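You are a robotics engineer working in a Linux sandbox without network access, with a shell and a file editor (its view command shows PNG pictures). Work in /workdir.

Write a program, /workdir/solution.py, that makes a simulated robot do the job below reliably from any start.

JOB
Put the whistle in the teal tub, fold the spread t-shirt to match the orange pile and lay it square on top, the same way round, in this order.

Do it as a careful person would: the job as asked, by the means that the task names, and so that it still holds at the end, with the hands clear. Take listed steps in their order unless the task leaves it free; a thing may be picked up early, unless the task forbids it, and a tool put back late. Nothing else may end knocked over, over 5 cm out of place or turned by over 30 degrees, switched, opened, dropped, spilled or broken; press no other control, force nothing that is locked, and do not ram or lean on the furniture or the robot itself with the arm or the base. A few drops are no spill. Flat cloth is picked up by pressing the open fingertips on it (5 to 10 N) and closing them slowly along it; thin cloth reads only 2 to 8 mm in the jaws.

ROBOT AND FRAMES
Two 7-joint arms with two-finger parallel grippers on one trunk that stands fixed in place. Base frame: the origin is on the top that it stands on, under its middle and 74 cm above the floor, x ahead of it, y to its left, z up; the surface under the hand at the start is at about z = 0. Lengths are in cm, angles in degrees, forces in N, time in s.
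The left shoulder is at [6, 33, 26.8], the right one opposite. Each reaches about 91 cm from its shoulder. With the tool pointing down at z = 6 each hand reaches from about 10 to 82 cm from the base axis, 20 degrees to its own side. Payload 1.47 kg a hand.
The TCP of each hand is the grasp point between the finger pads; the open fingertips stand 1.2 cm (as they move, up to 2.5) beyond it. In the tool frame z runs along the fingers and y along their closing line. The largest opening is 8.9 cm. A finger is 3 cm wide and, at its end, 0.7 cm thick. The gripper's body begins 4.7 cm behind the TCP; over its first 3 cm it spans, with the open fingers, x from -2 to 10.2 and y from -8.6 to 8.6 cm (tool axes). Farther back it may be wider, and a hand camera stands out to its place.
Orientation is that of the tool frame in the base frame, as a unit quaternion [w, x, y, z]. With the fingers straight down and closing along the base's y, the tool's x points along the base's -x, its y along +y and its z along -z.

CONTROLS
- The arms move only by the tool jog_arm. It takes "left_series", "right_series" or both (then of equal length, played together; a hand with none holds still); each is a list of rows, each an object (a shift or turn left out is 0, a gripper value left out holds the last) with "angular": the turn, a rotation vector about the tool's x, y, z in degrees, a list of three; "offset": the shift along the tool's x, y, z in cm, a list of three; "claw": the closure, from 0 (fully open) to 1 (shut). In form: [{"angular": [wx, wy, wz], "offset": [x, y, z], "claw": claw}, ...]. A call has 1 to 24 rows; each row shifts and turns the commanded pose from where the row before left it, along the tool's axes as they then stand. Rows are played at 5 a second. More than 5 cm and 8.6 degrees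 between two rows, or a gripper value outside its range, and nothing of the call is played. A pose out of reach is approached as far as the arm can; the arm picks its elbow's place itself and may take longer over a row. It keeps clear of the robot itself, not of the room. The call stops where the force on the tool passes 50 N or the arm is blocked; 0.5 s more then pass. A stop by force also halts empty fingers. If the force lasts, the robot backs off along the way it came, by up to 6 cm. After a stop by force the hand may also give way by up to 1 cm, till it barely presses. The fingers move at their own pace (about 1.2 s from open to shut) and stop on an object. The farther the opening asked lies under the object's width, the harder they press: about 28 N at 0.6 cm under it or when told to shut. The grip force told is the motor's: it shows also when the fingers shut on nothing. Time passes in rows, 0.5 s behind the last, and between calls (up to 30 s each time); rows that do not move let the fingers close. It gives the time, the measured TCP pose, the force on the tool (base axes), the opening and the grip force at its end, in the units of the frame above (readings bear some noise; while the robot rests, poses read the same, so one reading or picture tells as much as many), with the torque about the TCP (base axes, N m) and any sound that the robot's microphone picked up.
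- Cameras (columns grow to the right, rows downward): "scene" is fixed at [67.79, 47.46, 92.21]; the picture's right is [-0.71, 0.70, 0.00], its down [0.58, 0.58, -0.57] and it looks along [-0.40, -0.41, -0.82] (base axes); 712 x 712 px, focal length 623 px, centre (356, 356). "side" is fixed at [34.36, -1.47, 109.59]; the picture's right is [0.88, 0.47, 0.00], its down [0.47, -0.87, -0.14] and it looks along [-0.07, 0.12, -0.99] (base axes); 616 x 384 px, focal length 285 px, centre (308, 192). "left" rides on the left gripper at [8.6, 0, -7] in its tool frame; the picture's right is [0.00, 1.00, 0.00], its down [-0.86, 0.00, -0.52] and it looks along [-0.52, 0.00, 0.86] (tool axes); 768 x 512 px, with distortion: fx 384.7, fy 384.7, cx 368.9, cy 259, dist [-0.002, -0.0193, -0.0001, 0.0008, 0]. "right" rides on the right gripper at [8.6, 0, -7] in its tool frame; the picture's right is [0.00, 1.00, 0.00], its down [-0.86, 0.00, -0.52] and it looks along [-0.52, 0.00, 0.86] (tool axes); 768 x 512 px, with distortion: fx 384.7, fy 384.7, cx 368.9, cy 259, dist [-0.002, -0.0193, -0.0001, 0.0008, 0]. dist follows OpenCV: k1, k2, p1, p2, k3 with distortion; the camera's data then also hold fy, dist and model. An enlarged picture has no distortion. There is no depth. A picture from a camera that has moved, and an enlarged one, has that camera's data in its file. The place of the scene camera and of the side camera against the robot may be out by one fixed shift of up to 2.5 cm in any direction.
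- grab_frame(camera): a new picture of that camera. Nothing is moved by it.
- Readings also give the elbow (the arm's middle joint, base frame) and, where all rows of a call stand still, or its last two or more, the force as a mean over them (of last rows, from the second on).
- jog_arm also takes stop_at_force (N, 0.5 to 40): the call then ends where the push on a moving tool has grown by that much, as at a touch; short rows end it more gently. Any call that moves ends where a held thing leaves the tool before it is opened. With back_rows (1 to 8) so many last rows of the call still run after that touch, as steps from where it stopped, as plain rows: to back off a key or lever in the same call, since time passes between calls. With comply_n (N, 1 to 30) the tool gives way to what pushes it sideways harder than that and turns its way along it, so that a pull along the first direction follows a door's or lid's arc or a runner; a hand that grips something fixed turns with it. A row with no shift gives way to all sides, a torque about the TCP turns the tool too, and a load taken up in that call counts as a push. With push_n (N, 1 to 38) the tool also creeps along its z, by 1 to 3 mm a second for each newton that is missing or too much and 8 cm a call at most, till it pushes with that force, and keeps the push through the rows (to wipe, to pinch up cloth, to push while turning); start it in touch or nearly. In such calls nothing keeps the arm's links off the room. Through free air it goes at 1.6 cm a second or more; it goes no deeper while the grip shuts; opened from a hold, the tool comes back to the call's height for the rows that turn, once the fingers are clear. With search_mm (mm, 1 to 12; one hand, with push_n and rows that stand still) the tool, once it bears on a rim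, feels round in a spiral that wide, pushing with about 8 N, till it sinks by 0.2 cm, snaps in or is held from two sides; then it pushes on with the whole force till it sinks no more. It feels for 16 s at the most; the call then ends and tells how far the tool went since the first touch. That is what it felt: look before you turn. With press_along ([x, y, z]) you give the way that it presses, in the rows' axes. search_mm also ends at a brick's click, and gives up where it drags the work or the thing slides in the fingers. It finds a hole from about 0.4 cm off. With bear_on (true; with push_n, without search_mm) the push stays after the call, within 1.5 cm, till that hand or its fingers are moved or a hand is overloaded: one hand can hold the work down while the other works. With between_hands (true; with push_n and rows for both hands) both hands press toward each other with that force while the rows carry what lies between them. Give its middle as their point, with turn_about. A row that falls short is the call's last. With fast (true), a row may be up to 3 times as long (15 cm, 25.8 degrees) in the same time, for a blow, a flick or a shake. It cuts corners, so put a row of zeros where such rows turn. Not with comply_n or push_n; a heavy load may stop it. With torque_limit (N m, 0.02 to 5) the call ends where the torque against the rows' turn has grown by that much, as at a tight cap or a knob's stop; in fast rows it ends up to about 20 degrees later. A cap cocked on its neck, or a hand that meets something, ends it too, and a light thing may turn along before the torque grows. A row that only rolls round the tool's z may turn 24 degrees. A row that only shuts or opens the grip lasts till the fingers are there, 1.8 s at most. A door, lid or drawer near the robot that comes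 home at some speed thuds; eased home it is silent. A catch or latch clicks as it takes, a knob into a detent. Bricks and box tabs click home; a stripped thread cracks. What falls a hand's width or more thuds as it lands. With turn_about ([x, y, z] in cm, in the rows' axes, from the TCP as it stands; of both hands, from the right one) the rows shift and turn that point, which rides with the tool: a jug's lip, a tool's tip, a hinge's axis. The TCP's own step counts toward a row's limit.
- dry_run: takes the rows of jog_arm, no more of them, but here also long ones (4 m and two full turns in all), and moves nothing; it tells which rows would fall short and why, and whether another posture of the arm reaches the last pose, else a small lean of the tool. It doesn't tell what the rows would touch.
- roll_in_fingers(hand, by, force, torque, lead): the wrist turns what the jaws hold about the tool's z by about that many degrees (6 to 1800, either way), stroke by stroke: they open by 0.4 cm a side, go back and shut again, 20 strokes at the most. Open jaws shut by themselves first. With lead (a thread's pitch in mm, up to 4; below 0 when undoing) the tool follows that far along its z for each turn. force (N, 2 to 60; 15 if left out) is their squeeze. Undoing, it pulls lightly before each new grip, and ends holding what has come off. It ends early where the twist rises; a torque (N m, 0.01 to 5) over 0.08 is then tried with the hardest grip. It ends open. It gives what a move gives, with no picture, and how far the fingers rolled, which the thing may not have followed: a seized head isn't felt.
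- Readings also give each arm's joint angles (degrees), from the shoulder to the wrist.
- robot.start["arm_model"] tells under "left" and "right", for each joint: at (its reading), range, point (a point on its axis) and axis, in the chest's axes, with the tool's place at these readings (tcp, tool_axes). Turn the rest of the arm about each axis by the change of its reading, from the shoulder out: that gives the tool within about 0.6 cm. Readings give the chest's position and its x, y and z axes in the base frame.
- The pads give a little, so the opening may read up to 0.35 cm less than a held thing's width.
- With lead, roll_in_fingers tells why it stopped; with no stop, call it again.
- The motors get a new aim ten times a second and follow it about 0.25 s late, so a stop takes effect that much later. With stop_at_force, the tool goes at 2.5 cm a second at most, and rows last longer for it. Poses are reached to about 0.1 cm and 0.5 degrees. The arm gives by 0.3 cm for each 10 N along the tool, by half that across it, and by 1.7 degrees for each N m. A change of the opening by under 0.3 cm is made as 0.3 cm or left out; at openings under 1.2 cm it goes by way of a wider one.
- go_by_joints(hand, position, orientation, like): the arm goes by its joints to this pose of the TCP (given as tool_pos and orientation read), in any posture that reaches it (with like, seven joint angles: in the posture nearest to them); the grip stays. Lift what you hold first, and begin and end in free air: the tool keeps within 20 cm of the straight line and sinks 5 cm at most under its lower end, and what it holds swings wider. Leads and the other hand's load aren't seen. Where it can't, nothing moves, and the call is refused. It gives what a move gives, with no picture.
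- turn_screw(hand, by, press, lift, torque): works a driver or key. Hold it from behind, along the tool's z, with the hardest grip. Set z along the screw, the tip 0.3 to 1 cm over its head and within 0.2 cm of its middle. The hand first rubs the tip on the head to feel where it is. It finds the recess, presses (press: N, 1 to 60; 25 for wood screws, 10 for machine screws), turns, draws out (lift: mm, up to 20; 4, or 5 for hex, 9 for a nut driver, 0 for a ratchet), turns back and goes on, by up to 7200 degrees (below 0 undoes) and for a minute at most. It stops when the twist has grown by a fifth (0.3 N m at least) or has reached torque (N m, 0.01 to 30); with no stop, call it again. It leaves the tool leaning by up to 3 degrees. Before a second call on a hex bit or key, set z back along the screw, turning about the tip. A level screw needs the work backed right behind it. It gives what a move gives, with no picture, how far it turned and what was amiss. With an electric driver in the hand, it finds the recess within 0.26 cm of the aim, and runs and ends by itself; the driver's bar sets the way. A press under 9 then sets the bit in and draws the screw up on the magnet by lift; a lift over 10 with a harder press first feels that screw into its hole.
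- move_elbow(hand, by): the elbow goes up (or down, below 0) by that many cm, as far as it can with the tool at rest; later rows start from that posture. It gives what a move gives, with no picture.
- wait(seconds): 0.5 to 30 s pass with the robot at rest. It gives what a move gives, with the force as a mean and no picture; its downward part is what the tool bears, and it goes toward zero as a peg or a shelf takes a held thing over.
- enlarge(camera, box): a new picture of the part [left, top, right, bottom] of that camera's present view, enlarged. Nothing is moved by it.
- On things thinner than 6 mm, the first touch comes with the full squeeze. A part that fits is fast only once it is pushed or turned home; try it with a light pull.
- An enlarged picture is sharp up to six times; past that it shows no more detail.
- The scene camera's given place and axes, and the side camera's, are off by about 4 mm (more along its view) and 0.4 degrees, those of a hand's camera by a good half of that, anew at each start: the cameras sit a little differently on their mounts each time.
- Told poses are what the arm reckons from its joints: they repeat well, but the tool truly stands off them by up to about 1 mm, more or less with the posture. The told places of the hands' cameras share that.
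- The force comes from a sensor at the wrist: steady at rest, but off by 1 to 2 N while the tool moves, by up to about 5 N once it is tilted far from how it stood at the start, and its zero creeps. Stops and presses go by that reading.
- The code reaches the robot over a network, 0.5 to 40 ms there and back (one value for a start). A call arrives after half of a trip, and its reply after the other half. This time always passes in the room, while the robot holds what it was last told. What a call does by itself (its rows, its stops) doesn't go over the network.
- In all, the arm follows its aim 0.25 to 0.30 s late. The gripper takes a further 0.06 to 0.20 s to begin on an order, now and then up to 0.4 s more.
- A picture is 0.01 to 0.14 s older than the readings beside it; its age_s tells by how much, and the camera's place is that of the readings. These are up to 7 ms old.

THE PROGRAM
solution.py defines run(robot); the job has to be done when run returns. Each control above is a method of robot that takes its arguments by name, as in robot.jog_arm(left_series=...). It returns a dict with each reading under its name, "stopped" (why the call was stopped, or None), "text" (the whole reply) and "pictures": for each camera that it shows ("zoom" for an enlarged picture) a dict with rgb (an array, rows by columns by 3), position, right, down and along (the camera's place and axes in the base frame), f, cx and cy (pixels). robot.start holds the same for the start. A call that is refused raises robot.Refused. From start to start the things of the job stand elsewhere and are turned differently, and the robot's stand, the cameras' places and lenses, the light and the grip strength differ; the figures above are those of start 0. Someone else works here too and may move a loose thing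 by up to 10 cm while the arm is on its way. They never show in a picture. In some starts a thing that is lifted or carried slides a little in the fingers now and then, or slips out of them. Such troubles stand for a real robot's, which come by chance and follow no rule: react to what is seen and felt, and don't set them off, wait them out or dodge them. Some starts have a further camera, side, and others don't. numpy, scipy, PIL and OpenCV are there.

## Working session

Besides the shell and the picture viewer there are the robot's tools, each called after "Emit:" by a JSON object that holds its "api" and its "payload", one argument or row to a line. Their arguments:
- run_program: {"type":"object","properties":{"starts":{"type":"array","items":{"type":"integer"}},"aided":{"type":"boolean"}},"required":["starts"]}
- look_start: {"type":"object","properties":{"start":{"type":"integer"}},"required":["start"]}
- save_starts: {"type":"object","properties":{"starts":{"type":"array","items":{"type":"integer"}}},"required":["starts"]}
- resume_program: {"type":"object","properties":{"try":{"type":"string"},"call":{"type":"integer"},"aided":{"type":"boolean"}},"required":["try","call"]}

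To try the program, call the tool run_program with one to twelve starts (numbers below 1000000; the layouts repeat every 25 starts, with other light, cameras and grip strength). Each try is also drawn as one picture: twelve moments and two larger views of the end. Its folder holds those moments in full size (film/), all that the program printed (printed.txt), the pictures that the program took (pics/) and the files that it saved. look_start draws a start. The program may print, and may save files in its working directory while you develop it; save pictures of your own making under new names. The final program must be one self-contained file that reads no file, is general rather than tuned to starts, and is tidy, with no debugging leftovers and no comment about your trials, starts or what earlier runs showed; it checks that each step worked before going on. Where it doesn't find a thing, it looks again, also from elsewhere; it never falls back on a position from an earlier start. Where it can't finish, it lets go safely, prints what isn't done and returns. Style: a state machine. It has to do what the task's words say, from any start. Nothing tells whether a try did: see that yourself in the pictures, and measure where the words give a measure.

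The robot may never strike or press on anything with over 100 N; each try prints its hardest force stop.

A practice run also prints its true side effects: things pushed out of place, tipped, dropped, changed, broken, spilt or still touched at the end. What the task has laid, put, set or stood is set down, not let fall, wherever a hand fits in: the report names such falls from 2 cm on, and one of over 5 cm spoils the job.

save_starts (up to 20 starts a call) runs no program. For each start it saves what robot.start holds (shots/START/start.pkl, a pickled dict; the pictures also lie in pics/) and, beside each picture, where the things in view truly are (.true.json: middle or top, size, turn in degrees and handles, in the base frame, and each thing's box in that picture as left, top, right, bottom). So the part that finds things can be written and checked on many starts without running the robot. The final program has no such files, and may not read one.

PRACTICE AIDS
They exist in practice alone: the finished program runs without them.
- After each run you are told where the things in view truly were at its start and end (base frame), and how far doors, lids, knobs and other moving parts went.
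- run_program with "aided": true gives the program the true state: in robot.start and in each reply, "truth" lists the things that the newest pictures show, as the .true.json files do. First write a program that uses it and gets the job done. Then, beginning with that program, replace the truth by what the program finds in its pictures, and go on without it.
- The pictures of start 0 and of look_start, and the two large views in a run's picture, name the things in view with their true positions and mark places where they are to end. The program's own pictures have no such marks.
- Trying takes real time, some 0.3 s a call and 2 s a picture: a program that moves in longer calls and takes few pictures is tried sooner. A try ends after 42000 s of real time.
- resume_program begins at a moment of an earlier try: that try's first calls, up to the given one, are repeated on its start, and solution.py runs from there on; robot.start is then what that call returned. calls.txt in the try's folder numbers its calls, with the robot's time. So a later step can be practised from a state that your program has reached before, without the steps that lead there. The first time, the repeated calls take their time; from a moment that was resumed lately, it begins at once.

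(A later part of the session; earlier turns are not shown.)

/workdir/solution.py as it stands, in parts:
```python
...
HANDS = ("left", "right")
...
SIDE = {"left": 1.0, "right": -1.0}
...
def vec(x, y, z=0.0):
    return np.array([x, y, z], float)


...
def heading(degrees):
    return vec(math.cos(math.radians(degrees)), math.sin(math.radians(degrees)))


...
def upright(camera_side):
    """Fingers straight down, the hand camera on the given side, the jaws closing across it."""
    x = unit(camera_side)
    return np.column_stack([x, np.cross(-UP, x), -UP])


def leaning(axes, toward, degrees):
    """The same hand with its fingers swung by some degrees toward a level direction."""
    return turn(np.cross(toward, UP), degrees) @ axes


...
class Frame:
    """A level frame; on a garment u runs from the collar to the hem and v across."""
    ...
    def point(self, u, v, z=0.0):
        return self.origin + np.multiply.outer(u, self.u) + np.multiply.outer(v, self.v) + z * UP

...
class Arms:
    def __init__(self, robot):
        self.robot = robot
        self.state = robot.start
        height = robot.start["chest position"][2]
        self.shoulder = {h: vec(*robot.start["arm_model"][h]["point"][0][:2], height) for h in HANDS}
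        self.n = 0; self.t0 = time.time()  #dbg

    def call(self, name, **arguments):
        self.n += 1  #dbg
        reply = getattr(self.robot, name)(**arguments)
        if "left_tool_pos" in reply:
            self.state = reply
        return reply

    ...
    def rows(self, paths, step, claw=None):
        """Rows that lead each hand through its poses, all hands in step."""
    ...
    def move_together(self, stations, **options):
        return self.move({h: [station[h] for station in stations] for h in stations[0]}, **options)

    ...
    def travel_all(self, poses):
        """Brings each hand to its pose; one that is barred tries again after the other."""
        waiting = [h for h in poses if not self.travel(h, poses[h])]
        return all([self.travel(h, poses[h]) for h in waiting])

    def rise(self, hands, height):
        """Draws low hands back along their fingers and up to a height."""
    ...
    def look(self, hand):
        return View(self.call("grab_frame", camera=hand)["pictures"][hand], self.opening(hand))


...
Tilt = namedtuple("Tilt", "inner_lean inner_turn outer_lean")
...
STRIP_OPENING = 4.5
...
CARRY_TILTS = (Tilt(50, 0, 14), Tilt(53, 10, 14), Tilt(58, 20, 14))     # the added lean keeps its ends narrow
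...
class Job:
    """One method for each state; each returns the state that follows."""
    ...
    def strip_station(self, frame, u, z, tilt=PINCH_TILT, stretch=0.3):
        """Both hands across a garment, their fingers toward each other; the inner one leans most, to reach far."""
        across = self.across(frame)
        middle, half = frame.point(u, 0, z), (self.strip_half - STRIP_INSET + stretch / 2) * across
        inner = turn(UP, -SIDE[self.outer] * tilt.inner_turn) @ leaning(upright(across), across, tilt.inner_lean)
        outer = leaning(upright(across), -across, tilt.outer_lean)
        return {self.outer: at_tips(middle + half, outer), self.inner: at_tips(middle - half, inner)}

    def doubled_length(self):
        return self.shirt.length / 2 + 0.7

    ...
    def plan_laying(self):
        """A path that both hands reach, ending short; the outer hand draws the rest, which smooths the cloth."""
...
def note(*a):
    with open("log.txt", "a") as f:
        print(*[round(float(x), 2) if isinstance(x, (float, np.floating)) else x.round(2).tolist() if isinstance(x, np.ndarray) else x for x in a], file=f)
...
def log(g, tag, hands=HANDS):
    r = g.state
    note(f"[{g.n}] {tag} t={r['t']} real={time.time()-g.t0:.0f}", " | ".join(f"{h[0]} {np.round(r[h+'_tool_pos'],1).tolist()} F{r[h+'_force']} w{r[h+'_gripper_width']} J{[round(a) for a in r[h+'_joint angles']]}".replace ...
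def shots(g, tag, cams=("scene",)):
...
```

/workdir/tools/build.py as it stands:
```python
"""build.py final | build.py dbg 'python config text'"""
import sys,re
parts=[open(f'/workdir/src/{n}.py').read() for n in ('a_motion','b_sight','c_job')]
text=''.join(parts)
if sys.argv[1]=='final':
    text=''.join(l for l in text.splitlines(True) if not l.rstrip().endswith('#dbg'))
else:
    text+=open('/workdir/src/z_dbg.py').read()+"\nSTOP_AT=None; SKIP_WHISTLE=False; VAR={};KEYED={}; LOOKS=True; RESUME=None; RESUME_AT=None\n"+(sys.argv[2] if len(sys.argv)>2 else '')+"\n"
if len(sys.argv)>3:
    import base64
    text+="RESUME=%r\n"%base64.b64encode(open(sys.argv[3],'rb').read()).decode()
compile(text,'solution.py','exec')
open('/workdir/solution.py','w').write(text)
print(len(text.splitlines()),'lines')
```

Emit:
{"api": "run_program", "payload": {
  "starts": [717,700,713,718,723,724]
}}

```text
start 717: the program ran to its end; ended at 121 s after 61 calls; force stops 0; side effects: none; picture: runs/025_start717/film.png
truly, at the start (base frame, cm): whistle middle [43.6, -24.4, 0.9], turned 88.0 degrees; teal tub top [13.8, 46.8, 0.4], turned 117.0 degrees; orange t-shirt middle [31.9, 7.0, 0.2], its own corners (two of the hem, then the upper outer ends) [[54.4, -15.3, 0.2], [60.6, 20.6, 0.3], [24.0, 36.2, 0.3], [14.8, -17.9, 0.3]], the middle of its top edge [9.8, 10.8, 0.2], 100% lying open; folded orange t-shirt middle [45.5, 55.3, 3.1], turned 91.0 degrees; folded orange t-shirt middle [44.7, 54.8, 1.0], turned 89.0 degrees; teal tub middle [13.8, 46.8, 2.0], turned 117.0 degrees
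truly, at the end (base frame, cm): whistle middle [43.6, -24.4, 0.9], turned 88.0 degrees; teal tub top [13.8, 46.8, 0.4], turned 117.0 degrees; orange t-shirt middle [31.9, 7.0, 0.2], its own corners (two of the hem, then the upper outer ends) [[54.4, -15.3, 0.2], [60.6, 20.6, 0.3], [24.0, 36.2, 0.3], [14.8, -17.9, 0.3]], the middle of its top edge [9.8, 10.8, 0.2], 100% lying open; teal tub middle [13.8, 46.8, 2.0], turned 117.0 degrees; folded orange t-shirt middle [45.5, 55.3, 3.1], turned 91.0 degrees; folded orange t-shirt middle [44.7, 54.8, 1.0], turned 89.0 degrees

start 700: the program ran to its end; ended at 124 s after 60 calls; force stops 0; side effects: none; picture: runs/025_start700/film.png
truly, at the start (base frame, cm): whistle middle [51.2, -26.1, 0.9], turned -80.0 degrees; teal tub top [22.6, 46.7, 0.4], turned 73.0 degrees; orange t-shirt middle [31.9, 0.7, 0.2], its own corners (two of the hem, then the upper outer ends) [[60.1, -13.8, 0.2], [55.1, 22.3, 0.3], [15.6, 26.1, 0.3], [23.1, -28.2, 0.3]], the middle of its top edge [9.7, -2.4, 0.2], 100% lying open; folded orange t-shirt middle [45.5, 45.3, 3.1], turned 91.0 degrees; folded orange t-shirt middle [44.7, 44.8, 1.0], turned 89.0 degrees; teal tub middle [22.6, 46.7, 2.0], turned 73.0 degrees
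truly, at the end (base frame, cm): whistle middle [51.2, -26.1, 0.9], turned -80.0 degrees; teal tub top [22.6, 46.7, 0.4], turned 73.0 degrees; orange t-shirt middle [31.9, 0.7, 0.2], its own corners (two of the hem, then the upper outer ends) [[60.1, -13.8, 0.2], [55.1, 22.3, 0.3], [15.6, 26.1, 0.3], [23.1, -28.2, 0.3]], the middle of its top edge [9.7, -2.4, 0.2], 100% lying open; teal tub middle [22.6, 46.7, 2.0], turned 73.0 degrees; folded orange t-shirt middle [45.5, 45.3, 3.1], turned 91.0 degrees; folded orange t-shirt middle [44.7, 44.8, 1.0], turned 89.0 degrees

start 713: the program ran to its end; ended at 125 s after 60 calls; force stops 0; side effects: none; picture: runs/025_start713/film.png
truly, at the start (base frame, cm): whistle middle [36.5, -38.6, 0.9], turned -19.0 degrees; teal tub top [22.0, 32.2, 0.4], turned 85.0 degrees; orange t-shirt middle [35.4, -7.3, 0.2], its own corners (two of the hem, then the upper outer ends) [[61.9, -24.8, 0.2], [60.8, 11.7, 0.3], [21.9, 19.7, 0.3], [23.5, -35.1, 0.3]], the middle of its top edge [13.0, -8.0, 0.2], 100% lying open; folded orange t-shirt middle [45.5, 35.3, 3.1], turned 91.0 degrees; folded orange t-shirt middle [44.7, 34.8, 1.0], turned 89.0 degrees; teal tub middle [22.0, 32.2, 2.0], turned 85.0 degrees
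truly, at the end (base frame, cm): whistle middle [36.5, -38.6, 0.9], turned -19.0 degrees; teal tub top [22.0, 32.2, 0.4], turned 85.0 degrees; orange t-shirt middle [35.4, -7.3, 0.2], its own corners (two of the hem, then the upper outer ends) [[61.9, -24.8, 0.2], [60.8, 11.7, 0.3], [21.9, 19.7, 0.3], [23.5, -35.1, 0.3]], the middle of its top edge [13.0, -8.0, 0.2], 100% lying open; teal tub middle [22.0, 32.2, 2.0], turned 85.0 degrees; folded orange t-shirt middle [45.5, 35.3, 3.1], turned 91.0 degrees; folded orange t-shirt middle [44.7, 34.8, 1.0], turned 89.0 degrees

start 718: the program ran to its end; ended at 121 s after 60 calls; force stops 0; side effects: none; picture: runs/025_start718/film.png
truly, at the start (base frame, cm): whistle middle [32.4, -18.5, 0.9], turned -122.0 degrees; teal tub top [15.7, 46.0, 0.4], turned 105.0 degrees; orange t-shirt middle [35.1, 9.0, 0.2], its own corners (two of the hem, then the upper outer ends) [[62.8, -6.5, 0.2], [59.1, 29.8, 0.3], [19.7, 35.0, 0.3], [25.3, -19.6, 0.3]], the middle of its top edge [12.8, 6.7, 0.2], 100% lying open; folded orange t-shirt middle [45.5, 55.3, 3.1], turned 91.0 degrees; folded orange t-shirt middle [44.7, 54.8, 1.0], turned 89.0 degrees; teal tub middle [15.7, 46.0, 2.0], turned 105.0 degrees
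truly, at the end (base frame, cm): whistle middle [32.4, -18.5, 0.9], turned -122.0 degrees; teal tub top [15.7, 46.0, 0.4], turned 105.0 degrees; orange t-shirt middle [35.1, 9.0, 0.2], its own corners (two of the hem, then the upper outer ends) [[62.8, -6.5, 0.2], [59.1, 29.8, 0.3], [19.7, 35.0, 0.3], [25.3, -19.6, 0.3]], the middle of its top edge [12.8, 6.7, 0.2], 100% lying open; teal tub middle [15.7, 46.0, 2.0], turned 105.0 degrees; folded orange t-shirt middle [45.5, 55.3, 3.1], turned 91.0 degrees; folded orange t-shirt middle [44.7, 54.8, 1.0], turned 89.0 degrees

start 723: the program ran to its end; ended at 126 s after 61 calls; force stops 0; side effects: none; picture: runs/025_start723/film.png
truly, at the start (base frame, cm): whistle middle [26.8, -28.4, 0.9], turned -151.0 degrees; teal tub top [18.2, 58.1, 0.4], turned 99.0 degrees; orange t-shirt middle [36.1, 11.1, 0.2], its own corners (two of the hem, then the upper outer ends) [[64.2, -3.8, 0.2], [59.6, 32.4, 0.3], [20.1, 36.7, 0.3], [27.0, -17.7, 0.3]], the middle of its top edge [13.9, 8.3, 0.2], 100% lying open; folded orange t-shirt middle [45.5, 55.3, 3.1], turned 91.0 degrees; folded orange t-shirt middle [44.7, 54.8, 1.0], turned 89.0 degrees; teal tub middle [18.2, 58.1, 2.0], turned 99.0 degrees
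truly, at the end (base frame, cm): whistle middle [26.8, -28.4, 0.9], turned -151.0 degrees; teal tub top [18.2, 58.1, 0.4], turned 99.0 degrees; orange t-shirt middle [36.1, 11.1, 0.2], its own corners (two of the hem, then the upper outer ends) [[64.2, -3.8, 0.2], [59.6, 32.4, 0.3], [20.1, 36.7, 0.3], [27.0, -17.7, 0.3]], the middle of its top edge [13.9, 8.3, 0.2], 100% lying open; teal tub middle [18.2, 58.1, 2.0], turned 99.0 degrees; folded orange t-shirt middle [45.5, 55.3, 3.1], turned 91.0 degrees; folded orange t-shirt middle [44.7, 54.8, 1.0], turned 89.0 degrees

start 724: the program ran to its end; ended at 131 s after 60 calls; force stops 0; side effects: none; picture: runs/025_start724/film.png
truly, at the start (base frame, cm): whistle middle [11.9, -18.5, 0.9], turned -73.0 degrees; teal tub top [13.7, 54.1, 0.4], turned 60.0 degrees; orange t-shirt middle [33.6, 9.0, 0.2], its own corners (two of the hem, then the upper outer ends) [[58.7, -10.3, 0.2], [60.3, 26.1, 0.3], [22.1, 37.0, 0.3], [19.7, -17.8, 0.3]], the middle of its top edge [11.2, 10.0, 0.2], 100% lying open; folded orange t-shirt middle [45.5, 55.3, 3.1], turned 91.0 degrees; folded orange t-shirt middle [44.7, 54.8, 1.0], turned 89.0 degrees; teal tub middle [13.7, 54.1, 2.0], turned 60.0 degrees
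truly, at the end (base frame, cm): whistle middle [11.9, -18.5, 0.9], turned -73.0 degrees; teal tub top [13.7, 54.1, 0.4], turned 60.0 degrees; orange t-shirt middle [33.6, 9.0, 0.2], its own corners (two of the hem, then the upper outer ends) [[58.7, -10.3, 0.2], [60.3, 26.1, 0.3], [22.1, 37.0, 0.3], [19.7, -17.8, 0.3]], the middle of its top edge [11.2, 10.0, 0.2], 100% lying open; teal tub middle [13.7, 54.1, 2.0], turned 60.0 degrees; folded orange t-shirt middle [45.5, 55.3, 3.1], turned 91.0 degrees; folded orange t-shirt middle [44.7, 54.8, 1.0], turned 89.0 degrees
```

```bash
cd /workdir && python3 tools/build.py final; cat runs/025_start*/log.txt | grep -v "^laying" | cut -c1-200 | sed 's/CASE //; s/dry 1 1 1 real 1 1 1 1/ok/'
```

```text
1268 lines
!! dry right hand would fall short: row 6, 7, 8, 9, 10, 11, 12 (row 6: the arm would meet the other arm; short by 13.3 cm and 3.0 degrees; no clear posture reaches the last pose from here)
!! dry right hand would fall short: row 4, 5, 6, 7, 8, 9, 10 (row 4: the arm would meet the other arm; short by 7.9 cm and 2.0 degrees; no clear posture reaches the last pose from here)
!! None ['right hand out of reach, approached as far as the arm can: row 8 (row 8: joint 1 at its end (1 is at the shoulder); short by 2.2 cm and 0.0 degrees)']
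!! miss 26.35
!! dry right hand would fall short: row 1, 2, 3, 4 (row 1: joint 1 at its end (1 is at the shoulder); short by 33.1 cm and 6.0 degrees; another posture of the arm reaches the last pose)
32.4 -0.2 -9 55.3 dry 0 0 0 real 1 1 1 0 [69,-33,-29,167,59,15,-96] [97,4,-60,158,115,36,-152] [122,-62,-28,142,131,-51,-148] [175,-24,-85,101,144,-32,-164]
!! dry right hand would fall short: row 6, 7, 8, 9 (row 6: the arm would meet the other arm; short by 28.2 cm and 5.0 degrees; no clear posture reaches the last pose from here; it does with the tool t
!! dry right hand would fall short: row 4, 5, 6, 7 (row 4: the arm would meet the other arm; short by 18.2 cm and 3.0 degrees; no clear posture reaches the last pose from here; it does with the tool t
39.1 -3.4 8 35.3 dry 0 0 1 real 1 1 1 1 [65,-11,-48,144,52,49,-118] [65,20,-48,141,84,59,-148] [46,-48,-25,148,33,64,-84] [67,6,5,111,45,21,-56]
!! dry right hand would fall short: row 6, 7, 8, 9, 10 (row 6: the arm would meet the other arm; short by 5.3 cm and 2.0 degrees; no clear posture reaches the last pose from here; it does with the too
!! dry right hand would fall short: row 4, 5, 6, 7, 8 (row 4: the arm would meet the other arm; short by 0.7 cm and 0.0 degrees; no clear posture reaches the last pose from here; it does with the tool
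36.6 -3.7 -12 35.3 dry 0 0 1 real 1 1 1 1 [60,-31,-32,164,58,21,-101] [82,6,-54,157,108,39,-151] [38,-65,-2,162,39,49,-58] [56,6,17,111,43,20,-55]
!! dry right hand would fall short: row 6, 7, 8, 9 (row 6: the arm would meet the other arm; short by 22.2 cm and 1.0 degrees; another posture of the arm reaches the last pose)
!! dry right hand would fall short: row 4, 5, 6, 7 (row 4: the arm would meet the other arm; short by 14.1 cm and 1.0 degrees; another posture of the arm reaches the last pose)
35.2 1.9 -1 35.3 dry 0 0 1 real 1 1 1 1 [84,-26,-49,156,52,22,-102] [101,23,-69,150,105,56,-143] [52,-56,-10,158,36,45,-64] [70,6,2,111,46,21,-56]
!! dry right hand would fall short: row 6, 7, 8, 9, 10 (row 6: the arm would meet the other arm; short by 6.5 cm and 1.0 degrees; another posture of the arm reaches the last pose)
!! dry right hand would fall short: row 4, 5, 6, 7, 8 (row 4: the arm would meet the other arm; short by 0.6 cm and 0.0 degrees; another posture of the arm reaches the last pose)
34.8 -5.6 -11 35.3 dry 0 0 1 real 1 1 1 1 [47,-34,-23,167,56,28,-102] [64,1,-40,160,105,37,-154] [19,-72,4,162,50,66,-70] [20,9,53,112,31,17,-46]
!! dry right hand would fall short: row 6, 7, 8, 9, 10, 11, 12 (row 6: the arm would meet the other arm; short by 12.3 cm and 0.0 degrees; another posture of the arm reaches the last pose)
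!! dry right hand would fall short: row 4, 5, 6, 7, 8, 9, 10 (row 4: the arm would meet the other arm; short by 7.8 cm and 0.0 degrees; no clear posture reaches the last pose from here)
39.0 3.0 1 55.3 dry 0 0 1 real 1 1 1 1 [80,-12,-49,146,62,33,-112] [79,22,-50,142,99,53,-143] [55,-46,-16,151,36,45,-70] [81,40,-6,64,27,30,-31]
!! dry right hand would fall short: row 6, 7, 8, 9, 10, 11, 12 (row 6: the arm would meet the other arm; short by 13.3 cm and 3.0 degrees; no clear posture reaches the last pose from here)
!! dry right hand would fall short: row 4, 5, 6, 7, 8, 9, 10 (row 4: the arm would meet the other arm; short by 8.1 cm and 2.0 degrees; no clear posture reaches the last pose from here)
!! None ['right hand out of reach, approached as far as the arm can: row 8 (row 8: joint 1 at its end (1 is at the shoulder); short by 2.6 cm and 1.0 degrees)']
!! miss 26.47
!! dry right hand would fall short: row 1, 2, 3, 4 (row 1: joint 1 at its end (1 is at the shoulder); short by 33.0 cm and 6.0 degrees; another posture of the arm reaches the last pose)
32.4 0.0 -10 55.3 dry 0 0 0 real 1 1 1 0 [72,-34,-32,167,58,12,-94] [128,-68,-96,165,49,-35,-119] [128,-64,-28,143,125,-55,-140] [176,-27,-82,102,136,-35,-157]
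!! dry right hand would fall short: row 6, 7, 8, 9, 10, 11 (row 6: the arm would meet the other arm; short by 37.1 cm and 2.0 degrees; no clear posture reaches the last pose from here)
!! dry right hand would fall short: row 4, 5, 6, 7, 8, 9 (row 4: the arm would meet the other arm; short by 31.6 cm and 2.0 degrees; no clear posture reaches the last pose from here)
34.6 4.3 -2 55.3 dry 0 0 1 real 1 1 1 1 [92,-25,-52,156,54,16,-99] [148,-31,-109,144,106,8,-163] [56,-53,-7,157,37,40,-60] [78,40,-1,63,22,29,-28]
!! dry right hand would fall short: row 6, 7, 8, 9 (row 6: the arm would meet the other arm; short by 18.3 cm and 4.0 degrees; another posture of the arm reaches the last pose)
!! dry right hand would fall short: row 4, 5, 6, 7 (row 4: the arm would meet the other arm; short by 12.5 cm and 3.0 degrees; another posture of the arm reaches the last pose)
34.1 5.6 -4 35.3 dry 0 0 1 real 1 1 1 1 [101,-28,-56,156,51,9,-93] [141,-59,-100,156,45,-24,-113] [58,-51,-4,158,38,35,-56] [72,6,0,111,46,21,-57]
!! dry right hand would fall short: row 6, 7, 8, 9 (row 6: the arm would meet the other arm; short by 22.1 cm and 2.0 degrees; no clear posture reaches the last pose from here; it does with the tool t
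!! dry right hand would fall short: row 4, 5, 6, 7 (row 4: the arm would meet the other arm; short by 15.9 cm and 1.0 degrees; another posture of the arm reaches the last pose)
37.2 0.8 -2 35.3 dry 0 0 1 real 1 1 1 1 [78,-21,-47,153,56,26,-106] [89,20,-60,148,102,53,-144] [50,-54,-12,157,36,46,-66] [69,6,2,111,45,21,-56]
!! dry right hand would fall short: row 6, 7, 8, 9 (row 6: the arm would meet the other arm; short by 24.6 cm and 1.0 degrees; no clear posture reaches the last pose from here; it does with the tool t
!! dry right hand would fall short: row 4, 5, 6, 7 (row 4: the arm would meet the other arm; short by 17.1 cm and 1.0 degrees; no clear posture reaches the last pose from here; it does with the tool t
39.1 -1.1 3 35.3 dry 0 0 1 real 1 1 1 1 [76,-15,-52,147,53,39,-112] [76,22,-54,143,93,58,-146] [50,-50,-21,152,33,54,-76] [72,6,0,111,46,21,-57]
!! dry right hand would fall short: row 6, 7, 8, 9, 10, 11 (row 6: the arm would meet the other arm; short by 38.3 cm and 4.0 degrees; no clear posture reaches the last pose from here)
!! dry right hand would fall short: row 4, 5, 6, 7, 8, 9 (row 4: the arm would meet the other arm; short by 31.1 cm and 3.0 degrees; no clear posture reaches the last pose from here)
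35.2 5.3 7 55.3 dry 0 0 1 real 1 1 1 1 [81,-12,-46,146,61,35,-112] [80,20,-46,142,97,51,-144] [58,-47,-16,152,38,47,-73] [82,40,-6,63,29,30,-31]
!! dry right hand would fall short: row 6, 7, 8, 9, 10, 11, 12 (row 6: the arm would meet the other arm; short by 13.4 cm and 3.0 degrees; no clear posture reaches the last pose from here)
!! dry right hand would fall short: row 4, 5, 6, 7, 8, 9, 10 (row 4: the arm would meet the other arm; short by 8.1 cm and 2.0 degrees; no clear posture reaches the last pose from here)
!! None ['right hand out of reach, approached as far as the arm can: row 8 (row 8: joint 1 at its end (1 is at the shoulder); short by 2.1 cm and 0.0 degrees)']
!! miss 26.38
!! dry right hand would fall short: row 1, 2, 3, 4 (row 1: joint 1 at its end (1 is at the shoulder); short by 33.0 cm and 6.0 degrees; another posture of the arm reaches the last pose)
32.3 -0.7 -10 55.3 dry 0 0 0 real 1 1 1 0 [67,-35,-28,168,58,15,-95] [97,3,-60,159,116,35,-153] [120,-62,-27,143,132,-50,-148] [175,-23,-86,101,144,-32,-164]
!! dry right hand would fall short: row 6, 7, 8, 9 (row 6: the arm would meet the other arm; short by 34.8 cm and 2.0 degrees; no clear posture reaches the last pose from here; it does with the tool t
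!! dry right hand would fall short: row 4, 5, 6, 7 (row 4: the arm would meet the other arm; short by 27.7 cm and 2.0 degrees; another posture of the arm reaches the last pose)
35.4 -2.0 -2 45.3 dry 0 0 1 real 1 1 1 1 [75,-32,-48,160,42,24,-98] [124,-44,-97,156,66,-2,-137] [46,-62,-12,160,33,52,-64] [72,24,2,88,34,23,-44]
!! dry right hand would fall short: row 6, 7, 8, 9 (row 6: the arm would meet the other arm; short by 33.3 cm and 3.0 degrees; another posture of the arm reaches the last pose)
!! dry right hand would fall short: row 4, 5, 6, 7 (row 4: the arm would meet the other arm; short by 25.3 cm and 2.0 degrees; another posture of the arm reaches the last pose)
31.2 1.0 -3 45.3 dry 0 0 1 real 1 1 1 1 [77,-34,-39,165,49,16,-93] [129,-62,-95,162,55,-24,-127] [48,-66,-1,163,39,48,-57] [67,24,8,88,28,23,-39]
!! dry right hand would fall short: row 6, 7, 8, 9 (row 6: the arm would meet the other arm; short by 31.6 cm and 0.0 degrees; another posture of the arm reaches the last pose)
!! dry right hand would fall short: row 4, 5, 6, 7 (row 4: the arm would meet the other arm; short by 24.0 cm and 0.0 degrees; another posture of the arm reaches the last pose)
36.0 2.7 1 45.3 dry 0 0 1 real 1 1 1 1 [78,-18,-44,152,60,28,-108] [85,17,-53,147,101,49,-145] [53,-52,-12,156,37,45,-67] [74,24,0,88,36,24,-45]
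!! dry right hand would fall short: row 6, 7, 8, 9 (row 6: the arm would meet the other arm; short by 33.6 cm and 3.0 degrees; another posture of the arm reaches the last pose)
!! dry right hand would fall short: row 4, 5, 6, 7 (row 4: the arm would meet the other arm; short by 24.7 cm and 3.0 degrees; another posture of the arm reaches the last pose)
38.0 1.6 6 45.3 dry 0 0 1 real 1 1 1 1 [74,-11,-46,145,58,40,-114] [72,20,-46,142,92,54,-145] [52,-48,-19,151,36,53,-77] [76,24,-3,87,37,24,-46]
!! refused left [38.0, 23.0, 45.0] [0.93, 0.0, 0.37] [0.37, 0.0, -0.93]
!! dry right hand would fall short: row 6, 7, 8, 9, 10, 11, 12 (row 6: the arm would meet the other arm; short by 16.7 cm and 1.0 degrees; another posture of the arm reaches the last pose)
!! dry right hand would fall short: row 4, 5, 6, 7, 8, 9, 10 (row 4: the arm would meet the other arm; short by 7.2 cm and 0.0 degrees; no clear posture reaches the last pose from here)
36.7 -2.3 6 55.3 dry 0 0 1 real 1 1 1 1 [70,-19,-47,150,49,40,-112] [76,18,-54,146,89,57,-148] [46,-55,-21,153,32,60,-78] [79,40,-3,64,26,29,-31]
!! dry right hand would fall short: row 6, 7, 8, 9, 10, 11, 12 (row 6: the arm would meet the other arm; short by 13.6 cm and 3.0 degrees; no clear posture reaches the last pose from here)
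!! dry right hand would fall short: row 4, 5, 6, 7, 8, 9, 10 (row 4: the arm would meet the other arm; short by 8.2 cm and 2.0 degrees; no clear posture reaches the last pose from here)
!! None ['right hand out of reach, approached as far as the arm can: row 8 (row 8: joint 1 at its end (1 is at the shoulder); short by 2.2 cm and 0.0 degrees)']
!! miss 26.33
!! dry right hand would fall short: row 1, 2, 3, 4 (row 1: joint 1 at its end (1 is at the shoulder); short by 33.1 cm and 6.0 degrees; another posture of the arm reaches the last pose)
32.0 -0.6 -10 55.3 dry 0 0 0 real 1 1 1 0 [69,-35,-29,168,57,13,-94] [104,3,-67,159,116,35,-152] [118,-60,-27,142,135,-49,-151] [176,-23,-86,101,145,-32,-164]
!! dry right hand would fall short: row 6, 7, 8, 9, 10 (row 6: the arm would meet the other arm; short by 8.4 cm and 2.0 degrees; another posture of the arm reaches the last pose)
!! dry right hand would fall short: row 5, 6, 7, 8 (row 5: the arm would meet the other arm; short by 15.1 cm and 3.0 degrees; another posture of the arm reaches the last pose)
34.0 0.0 10 35.3 dry 0 0 1 real 1 1 1 1 [65,-18,-39,151,53,41,-114] [68,13,-42,148,88,51,-148] [47,-54,-16,154,36,61,-78] [64,6,8,111,45,21,-57]
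!! dry right hand would fall short: row 6, 7, 8, 9, 10 (row 6: the arm would meet the other arm; short by 9.8 cm and 2.0 degrees; another posture of the arm reaches the last pose)
!! dry right hand would fall short: row 4, 5, 6, 7, 8 (row 4: the arm would meet the other arm; short by 3.5 cm and 1.0 degrees; another posture of the arm reaches the last pose)
!! None ['right hand out of reach, approached as far as the arm can: row 7 (row 7: joint 1 at its end (1 is at the shoulder); short by 1.2 cm and 0.0 degrees)']
!! miss 18.57
!! dry right hand would fall short: row 1, 2, 3 (row 1: joint 1 at its end (1 is at the shoulder); short by 28.0 cm and 4.0 degrees; another posture of the arm reaches the last pose)
33.5 1.9 -8 45.3 dry 0 0 0 real 1 1 1 0 [83,-31,-41,163,55,10,-94] [133,-66,-96,160,51,-31,-121] [128,-62,-33,140,126,-52,-147] [175,-30,-85,99,140,-35,-167]
!! dry right hand would fall short: row 6, 7, 8, 9, 10, 11, 12 (row 6: the arm would meet the other arm; short by 10.6 cm and 2.0 degrees; no clear posture reaches the last pose from here)
!! dry right hand would fall short: row 4, 5, 6, 7, 8, 9, 10 (row 4: the arm would meet the other arm; short by 8.7 cm and 2.0 degrees; no clear posture reaches the last pose from here)
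37.6 4.2 -11 55.3 dry 0 0 1 real 1 1 1 1 [104,-31,-63,158,36,3,-79] [140,-55,-104,156,32,-24,-98] [58,-49,-6,157,33,30,-50] [78,40,-1,64,23,28,-29]
!! dry right hand would fall short: row 6, 7, 8, 9, 10, 11, 12 (row 6: the arm would meet the other arm; short by 11.6 cm and 3.0 degrees; another posture of the arm reaches the last pose)
!! dry right hand would fall short: row 4, 5, 6, 7, 8, 9, 10 (row 4: the arm would meet the other arm; short by 9.0 cm and 2.0 degrees; no clear posture reaches the last pose from here)
38.5 1.3 -8 55.3 dry 0 0 1 real 1 1 1 1 [91,-27,-56,155,50,14,-96] [132,-55,-99,153,55,-16,-124] [52,-52,-8,157,36,38,-59] [77,40,1,64,21,28,-28]
!! dry right hand would fall short: row 6, 7, 8, 9, 10, 11, 12 (row 6: the arm would meet the other arm; short by 13.0 cm and 0.0 degrees; another posture of the arm reaches the last pose)
!! dry right hand would fall short: row 4, 5, 6, 7, 8, 9, 10 (row 4: the arm would meet the other arm; short by 7.3 cm and 0.0 degrees; no clear posture reaches the last pose from here)
37.7 2.2 0 55.3 dry 0 0 1 real 1 1 1 1 [75,-15,-43,149,61,31,-110] [78,17,-47,145,100,49,-145] [51,-50,-12,154,38,46,-69] [78,40,-1,64,23,28,-29]
!! dry right hand would fall short: row 6, 7, 8, 9, 10, 11, 12 (row 6: the arm would meet the other arm; short by 13.7 cm and 3.0 degrees; no clear posture reaches the last pose from here)
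!! dry right hand would fall short: row 4, 5, 6, 7, 8, 9, 10 (row 4: the arm would meet the other arm; short by 8.3 cm and 2.0 degrees; no clear posture reaches the last pose from here)
!! None ['right hand out of reach, approached as far as the arm can: row 8 (row 8: joint 1 at its end (1 is at the shoulder); short by 2.2 cm and 0.0 degrees)']
!! miss 26.4
!! dry right hand would fall short: row 1, 2, 3, 4 (row 1: joint 1 at its end (1 is at the shoulder); short by 33.2 cm and 6.0 degrees; another posture of the arm reaches the last pose)
32.1 -0.7 -10 55.3 dry 0 0 0 real 1 1 1 0 [68,-35,-28,168,58,15,-95] [99,2,-62,159,116,35,-153] [119,-60,-27,142,134,-50,-150] [175,-23,-85,101,144,-32,-164]
!! dry right hand would fall short: row 6, 7, 8, 9, 10 (row 6: the arm would meet the other arm; short by 6.1 cm and 1.0 degrees; no clear posture reaches the last pose from here; it does with the too
!! dry right hand would fall short: row 5, 6, 7, 8 (row 5: the arm would meet the other arm; short by 18.8 cm and 4.0 degrees; no clear posture reaches the last pose from here; it does with the tool t
36.7 -4.2 -7 35.3 dry 0 0 1 real 1 1 1 1 [74,-37,-51,163,32,20,-88] [116,-49,-99,162,36,-8,-113] [46,-65,-14,161,28,50,-59] [74,6,-2,111,46,21,-57]
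!! dry right hand would fall short: row 6, 7, 8, 9 (row 6: the arm would meet the other arm; short by 20.1 cm and 4.0 degrees; another posture of the arm reaches the last pose)
!! dry right hand would fall short: row 4, 5, 6, 7 (row 4: the arm would meet the other arm; short by 13.2 cm and 3.0 degrees; another posture of the arm reaches the last pose)
32.8 4.4 -5 35.3 dry 0 0 1 real 1 1 1 1 [97,-32,-53,161,42,6,-85] [138,-56,-101,160,34,-24,-102] [58,-56,-4,160,35,36,-51] [74,6,-2,111,46,21,-57]
!! dry right hand would fall short: row 6, 7, 8, 9, 10, 11, 12 (row 6: the arm would meet the other arm; short by 13.9 cm and 3.0 degrees; another posture of the arm reaches the last pose)
!! dry right hand would fall short: row 4, 5, 6, 7, 8, 9, 10 (row 4: the arm would meet the other arm; short by 8.8 cm and 2.0 degrees; no clear posture reaches the last pose from here)
35.8 -4.0 -10 55.3 dry 0 0 1 real 1 1 1 1 [57,-31,-30,164,56,24,-101] [76,5,-50,157,105,40,-151] [37,-68,-3,163,39,53,-61] [68,40,15,65,5,27,-19]
!! dry right hand would fall short: row 6, 7, 8, 9 (row 6: the arm would meet the other arm; short by 33.2 cm and 6.0 degrees; another posture of the arm reaches the last pose)
!! dry right hand would fall short: row 4, 5, 6, 7 (row 4: the arm would meet the other arm; short by 23.5 cm and 4.0 degrees; another posture of the arm reaches the last pose)
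37.4 2.8 8 45.3 dry 0 0 1 real 1 1 1 1 [68,-8,-39,143,61,43,-117] [67,20,-40,140,90,53,-145] [53,-45,-19,149,37,54,-79] [74,24,-1,87,36,24,-45]
!! refused left [38.0, 23.0, 45.0] [0.93, 0.0, 0.37] [0.37, 0.0, -0.93]
!! dry right hand would fall short: row 6, 7, 8, 9, 10 (row 6: the arm would meet the other arm; short by 15.1 cm and 2.0 degrees; no clear posture reaches the last pose from here; it does with the to
!! dry right hand would fall short: row 4, 5, 6, 7, 8 (row 4: the arm would meet the other arm; short by 4.2 cm and 1.0 degrees; no clear posture reaches the last pose from here)
38.1 -5.9 8 45.3 dry 0 0 1 real 1 1 1 1 [53,-14,-39,147,50,50,-119] [56,16,-42,144,80,56,-150] [37,-51,-23,150,33,70,-86] [67,24,8,88,29,22,-41]
!! dry right hand would fall short: row 6, 7, 8, 9, 10, 11, 12 (row 6: the arm would meet the other arm; short by 13.5 cm and 3.0 degrees; no clear posture reaches the last pose from here)
!! dry right hand would fall short: row 4, 5, 6, 7, 8, 9, 10 (row 4: the arm would meet the other arm; short by 8.2 cm and 2.0 degrees; no clear posture reaches the last pose from here)
!! None ['right hand out of reach, approached as far as the arm can: row 8 (row 8: joint 1 at its end (1 is at the shoulder); short by 2.2 cm and 0.0 degrees)']
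!! miss 26.36
!! dry right hand would fall short: row 1, 2, 3, 4 (row 1: joint 1 at its end (1 is at the shoulder); short by 33.1 cm and 6.0 degrees; another posture of the arm reaches the last pose)
32.3 -0.6 -10 55.3 dry 0 0 0 real 1 1 1 0 [69,-35,-30,168,58,14,-95] [97,3,-60,159,117,35,-154] [123,-63,-28,142,130,-53,-147] [176,-23,-86,100,146,-33,-166]
!! dry right hand would fall short: row 6, 7, 8, 9, 10, 11, 12 (row 6: the arm would meet the other arm; short by 16.4 cm and 2.0 degrees; another posture of the arm reaches the last pose)
!! dry right hand would fall short: row 4, 5, 6, 7, 8, 9, 10 (row 4: the arm would meet the other arm; short by 7.1 cm and 1.0 degrees; no clear posture reaches the last pose from here)
37.0 -1.2 8 55.3 dry 0 0 1 real 1 1 1 1 [64,-13,-42,147,54,45,-116] [67,17,-44,144,86,54,-147] [46,-51,-20,152,35,61,-81] [78,40,-1,64,23,29,-29]
!! dry right hand would fall short: row 6, 7, 8, 9, 10, 11, 12 (row 6: the arm would meet the other arm; short by 15.3 cm and 1.0 degrees; another posture of the arm reaches the last pose)
!! dry right hand would fall short: row 4, 5, 6, 7, 8, 9, 10 (row 4: the arm would meet the other arm; short by 9.7 cm and 0.0 degrees; no clear posture reaches the last pose from here)
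36.5 -5.8 -5 55.3 dry 0 0 1 real 1 1 1 1 [69,-36,-51,162,31,26,-93] [112,-44,-98,162,41,0,-120] [43,-67,-16,161,28,56,-63] [77,40,0,64,22,28,-28]
!! dry right hand would fall short: row 6, 7, 8, 9 (row 6: the arm would meet the other arm; short by 28.6 cm and 0.0 degrees; another posture of the arm reaches the last pose)
!! dry right hand would fall short: row 4, 5, 6, 7 (row 4: the arm would meet the other arm; short by 18.0 cm and 0.0 degrees; another posture of the arm reaches the last pose)
31.4 -3.6 1 35.3 dry 0 0 1 real 1 1 1 1 [48,-31,-24,164,54,36,-108] [61,2,-35,159,94,41,-152] [31,-71,-5,162,41,67,-71] [41,6,31,112,39,19,-52]
!! dry right hand would fall short: row 6, 7, 8, 9, 10, 11 (row 6: the arm would meet the other arm; short by 38.5 cm and 3.0 degrees; no clear posture reaches the last pose from here)
!! dry right hand would fall short: row 4, 5, 6, 7, 8, 9 (row 4: the arm would meet the other arm; short by 31.2 cm and 3.0 degrees; no clear posture reaches the last pose from here)
33.5 5.3 5 55.3 dry 0 0 1 real 1 1 1 1 [92,-20,-53,151,56,26,-106] [99,24,-63,146,103,56,-143] [60,-52,-14,155,35,44,-66] [82,40,-7,64,30,30,-32]
!! dry right hand would fall short: row 6, 7, 8, 9, 10, 11, 12 (row 6: the arm would meet the other arm; short by 12.2 cm and 1.0 degrees; no clear posture reaches the last pose from here)
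!! dry right hand would fall short: row 4, 5, 6, 7, 8, 9, 10 (row 4: the arm would meet the other arm; short by 7.1 cm and 0.0 degrees; no clear posture reaches the last pose from here)
40.7 4.1 5 55.3 dry 0 0 1 real 1 1 1 1 [52,-2,-23,138,66,44,-116] [48,19,-20,136,89,46,-142] [44,-38,-11,146,46,53,-84] [75,39,4,65,18,28,-27]
```

```bash
cd /workdir && cat > exp/air.py <<'E'


def dry2(arms, stations, step, extra):
    paths = {h: [s[h] for s in stations] for h in HANDS}
    a = arms.rows(paths, step)
    keep = arms.pose
    arms.pose = lambda h: stations[-1][h]
    b = arms.rows({h: [s[h] for s in extra] for h in HANDS}, 50.0)
    arms.pose = keep
    r = arms.call("dry_run", **{h + "_series": (a[h] + b[h])[:24] for h in HANDS})
    ok = "fall short" not in r["text"]
    with open("dry.txt", "a") as f: print(len(a["left"] + b["left"]), r["text"][:300].replace("\n", " / "), file=f)
    return ok
def run(robot):
    rng = np.random.default_rng(int(abs(robot.start["pictures"]["left"]["position"][0] * 1e3 + robot.start["pictures"]["left"]["position"][1] * 1e5)))
    j = Job(robot); arms = j.arms; j.outer, j.inner = HANDS
    class S: length = 49.8
    j.shirt = S; j.strip_half = 10.1; j.folded = [1, -1]
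    J = lambda h="right": [round(a) for a in np.array(arms.state[h + "_joint angles"])[[0, 1, 5]]]
    for k in range(N_CASES):
        x, y, deg = (32.2 + rng.normal() * .5, -0.5 + rng.normal() * 1, -10 + rng.normal() * .5) if k == 0 else (rng.uniform(29.5, 35), rng.uniform(-4, 5), rng.uniform(-14, -3))
        py = rng.choice([35.3, 45.3, 55.3])
        p = object.__new__(Pile); p.length, p.width, p.top = 24.0, 21.2, 4.3; p.middle = vec(45.5, py); p.frame = Frame(p.middle - 12 * heading(1), 1); j.pile = p
        u = j.doubled_length(); j.frame = Frame(vec(x, y) - u * heading(deg), deg)
        axes = leaning(upright(vec(1, 0)), vec(1, 0), 22)
        arms.travel_all({h: (vec(38, SIDE[h] * 23, 45), axes) for h in HANDS})
        ok = arms.travel_all(j.strip_station(j.frame, u, 14, stretch=0))
        hang, tilt = u - STRIP_OPENING / 2, CARRY_TILTS[0]
        a = ok and arms.move_together([j.strip_station(j.frame, u, z, stretch=0) for z in (4, 1.2)]); out = [J()]
        if not a: note("CASE", round(x, 1), round(y, 1), round(deg), "no pinch", ok); arms.rise(HANDS, 22); continue
        path, draw = j.plan_laying()
        def lift(back, degrees, aside=0, t=tilt):
            F = Frame(j.frame.point(u - back, aside), degrees)
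            return [j.strip_station(j.frame, u - 1, 3), j.strip_station(F, 0, hang + 2, t), j.strip_station(F, 0, p.top + hang + 4, t)]
        C = [lift(10, deg), lift(10, 1), lift(10, 10), lift(5, deg), lift(5, 1), lift(0, deg), lift(0, 1), lift(10, deg, 7), lift(10, deg, -6), lift(10, deg, 0, Tilt(38, 0, 14)), lift(10, 1, 0, Tilt(38, 0, 14))]
        D = [dry2(arms, c, 3.0, path) for c in C]
        pick = int(rng.choice(np.flatnonzero(D))) if any(D) else 1
        b = arms.move_together(C[pick], step=3.0); out.append(J())
        c = b and arms.move_together(path[:1], step=3.5); out.append(J())
        note("CASE", round(x, 1), round(y, 1), round(deg), round(py), "".join("#" if d else "." for d in D), "pick", pick, "real", int(b), int(c), *[str(o).replace(" ", "") for o in out])
        if not b: arms.rise(HANDS, 22)
N_CASES = 7
E
python3 tools/build.py dbg '' && cat exp/air.py >> solution.py
```

```text
1375 lines
```

Emit:
{"api": "run_program", "payload": {
  "starts": [717,700,713,718,723]
}}

```text
start 717: the program ran to its end; ended at 138 s after 127 calls; force stops 0; side effects: none; picture: runs/026_start717/film.png
truly, at the start (base frame, cm): whistle middle [43.6, -24.4, 0.9], turned 88.0 degrees; teal tub top [13.8, 46.8, 0.4], turned 117.0 degrees; orange t-shirt middle [31.9, 7.0, 0.2], its own corners (two of the hem, then the upper outer ends) [[54.4, -15.3, 0.2], [60.6, 20.6, 0.3], [24.0, 36.2, 0.3], [14.8, -17.9, 0.3]], the middle of its top edge [9.8, 10.8, 0.2], 100% lying open; folded orange t-shirt middle [45.5, 55.3, 3.1], turned 91.0 degrees; folded orange t-shirt middle [44.7, 54.8, 1.0], turned 89.0 degrees; teal tub middle [13.8, 46.8, 2.0], turned 117.0 degrees
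truly, at the end (base frame, cm): whistle middle [43.6, -24.4, 0.9], turned 88.0 degrees; teal tub top [13.8, 46.8, 0.4], turned 117.0 degrees; orange t-shirt middle [31.9, 7.0, 0.2], its own corners (two of the hem, then the upper outer ends) [[54.4, -15.3, 0.2], [60.6, 20.6, 0.3], [24.0, 36.2, 0.3], [14.8, -17.9, 0.3]], the middle of its top edge [9.8, 10.8, 0.2], 100% lying open; teal tub middle [13.8, 46.8, 2.0], turned 117.0 degrees; folded orange t-shirt middle [45.5, 55.3, 3.1], turned 91.0 degrees; folded orange t-shirt middle [44.7, 54.8, 1.0], turned 89.0 degrees

start 700: the program ran to its end; ended at 137 s after 130 calls; force stops 1, the hardest at 60 N; side effects: none; picture: runs/026_start700/film.png
truly, at the start (base frame, cm): whistle middle [51.2, -26.1, 0.9], turned -80.0 degrees; teal tub top [22.6, 46.7, 0.4], turned 73.0 degrees; orange t-shirt middle [31.9, 0.7, 0.2], its own corners (two of the hem, then the upper outer ends) [[60.1, -13.8, 0.2], [55.1, 22.3, 0.3], [15.6, 26.1, 0.3], [23.1, -28.2, 0.3]], the middle of its top edge [9.7, -2.4, 0.2], 100% lying open; folded orange t-shirt middle [45.5, 45.3, 3.1], turned 91.0 degrees; folded orange t-shirt middle [44.7, 44.8, 1.0], turned 89.0 degrees; teal tub middle [22.6, 46.7, 2.0], turned 73.0 degrees
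truly, at the end (base frame, cm): whistle middle [51.2, -26.1, 0.9], turned -80.0 degrees; teal tub top [22.6, 46.7, 0.4], turned 73.0 degrees; orange t-shirt middle [31.9, 0.7, 0.2], its own corners (two of the hem, then the upper outer ends) [[60.1, -13.8, 0.2], [55.1, 22.3, 0.3], [15.6, 26.1, 0.3], [23.1, -28.2, 0.3]], the middle of its top edge [9.7, -2.4, 0.2], 100% lying open; teal tub middle [22.6, 46.7, 2.0], turned 73.0 degrees; folded orange t-shirt middle [45.5, 45.3, 3.1], turned 91.0 degrees; folded orange t-shirt middle [44.7, 44.8, 1.0], turned 89.0 degrees

start 713: the program ran to its end; ended at 136 s after 126 calls; force stops 0; side effects: none; picture: runs/026_start713/film.png
truly, at the start (base frame, cm): whistle middle [36.5, -38.6, 0.9], turned -19.0 degrees; teal tub top [22.0, 32.2, 0.4], turned 85.0 degrees; orange t-shirt middle [35.4, -7.3, 0.2], its own corners (two of the hem, then the upper outer ends) [[61.9, -24.8, 0.2], [60.8, 11.7, 0.3], [21.9, 19.7, 0.3], [23.5, -35.1, 0.3]], the middle of its top edge [13.0, -8.0, 0.2], 100% lying open; folded orange t-shirt middle [45.5, 35.3, 3.1], turned 91.0 degrees; folded orange t-shirt middle [44.7, 34.8, 1.0], turned 89.0 degrees; teal tub middle [22.0, 32.2, 2.0], turned 85.0 degrees
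truly, at the end (base frame, cm): whistle middle [36.5, -38.6, 0.9], turned -19.0 degrees; teal tub top [22.0, 32.2, 0.4], turned 85.0 degrees; orange t-shirt middle [35.4, -7.3, 0.2], its own corners (two of the hem, then the upper outer ends) [[61.9, -24.8, 0.2], [60.8, 11.7, 0.3], [21.9, 19.7, 0.3], [23.5, -35.1, 0.3]], the middle of its top edge [13.0, -8.0, 0.2], 100% lying open; teal tub middle [22.0, 32.2, 2.0], turned 85.0 degrees; folded orange t-shirt middle [45.5, 35.3, 3.1], turned 91.0 degrees; folded orange t-shirt middle [44.7, 34.8, 1.0], turned 89.0 degrees

start 718: the program ran to its end; ended at 152 s after 128 calls; force stops 0; side effects: none; picture: runs/026_start718/film.png
truly, at the start (base frame, cm): whistle middle [32.4, -18.5, 0.9], turned -122.0 degrees; teal tub top [15.7, 46.0, 0.4], turned 105.0 degrees; orange t-shirt middle [35.1, 9.0, 0.2], its own corners (two of the hem, then the upper outer ends) [[62.8, -6.5, 0.2], [59.1, 29.8, 0.3], [19.7, 35.0, 0.3], [25.3, -19.6, 0.3]], the middle of its top edge [12.8, 6.7, 0.2], 100% lying open; folded orange t-shirt middle [45.5, 55.3, 3.1], turned 91.0 degrees; folded orange t-shirt middle [44.7, 54.8, 1.0], turned 89.0 degrees; teal tub middle [15.7, 46.0, 2.0], turned 105.0 degrees
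truly, at the end (base frame, cm): whistle middle [32.4, -18.5, 0.9], turned -122.0 degrees; teal tub top [15.7, 46.0, 0.4], turned 105.0 degrees; orange t-shirt middle [35.1, 9.0, 0.2], its own corners (two of the hem, then the upper outer ends) [[62.8, -6.5, 0.2], [59.1, 29.8, 0.3], [19.7, 35.0, 0.3], [25.3, -19.6, 0.3]], the middle of its top edge [12.8, 6.7, 0.2], 100% lying open; teal tub middle [15.7, 46.0, 2.0], turned 105.0 degrees; folded orange t-shirt middle [45.5, 55.3, 3.1], turned 91.0 degrees; folded orange t-shirt middle [44.7, 54.8, 1.0], turned 89.0 degrees

start 723: the program ran to its end; ended at 142 s after 126 calls; force stops 0; side effects: none; picture: runs/026_start723/film.png
truly, at the start (base frame, cm): whistle middle [26.8, -28.4, 0.9], turned -151.0 degrees; teal tub top [18.2, 58.1, 0.4], turned 99.0 degrees; orange t-shirt middle [36.1, 11.1, 0.2], its own corners (two of the hem, then the upper outer ends) [[64.2, -3.8, 0.2], [59.6, 32.4, 0.3], [20.1, 36.7, 0.3], [27.0, -17.7, 0.3]], the middle of its top edge [13.9, 8.3, 0.2], 100% lying open; folded orange t-shirt middle [45.5, 55.3, 3.1], turned 91.0 degrees; folded orange t-shirt middle [44.7, 54.8, 1.0], turned 89.0 degrees; teal tub middle [18.2, 58.1, 2.0], turned 99.0 degrees
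truly, at the end (base frame, cm): whistle middle [26.8, -28.4, 0.9], turned -151.0 degrees; teal tub top [18.2, 58.1, 0.4], turned 99.0 degrees; orange t-shirt middle [36.1, 11.1, 0.2], its own corners (two of the hem, then the upper outer ends) [[64.2, -3.8, 0.2], [59.6, 32.4, 0.3], [20.1, 36.7, 0.3], [27.0, -17.7, 0.3]], the middle of its top edge [13.9, 8.3, 0.2], 100% lying open; teal tub middle [18.2, 58.1, 2.0], turned 99.0 degrees; folded orange t-shirt middle [45.5, 55.3, 3.1], turned 91.0 degrees; folded orange t-shirt middle [44.7, 54.8, 1.0], turned 89.0 degrees
```

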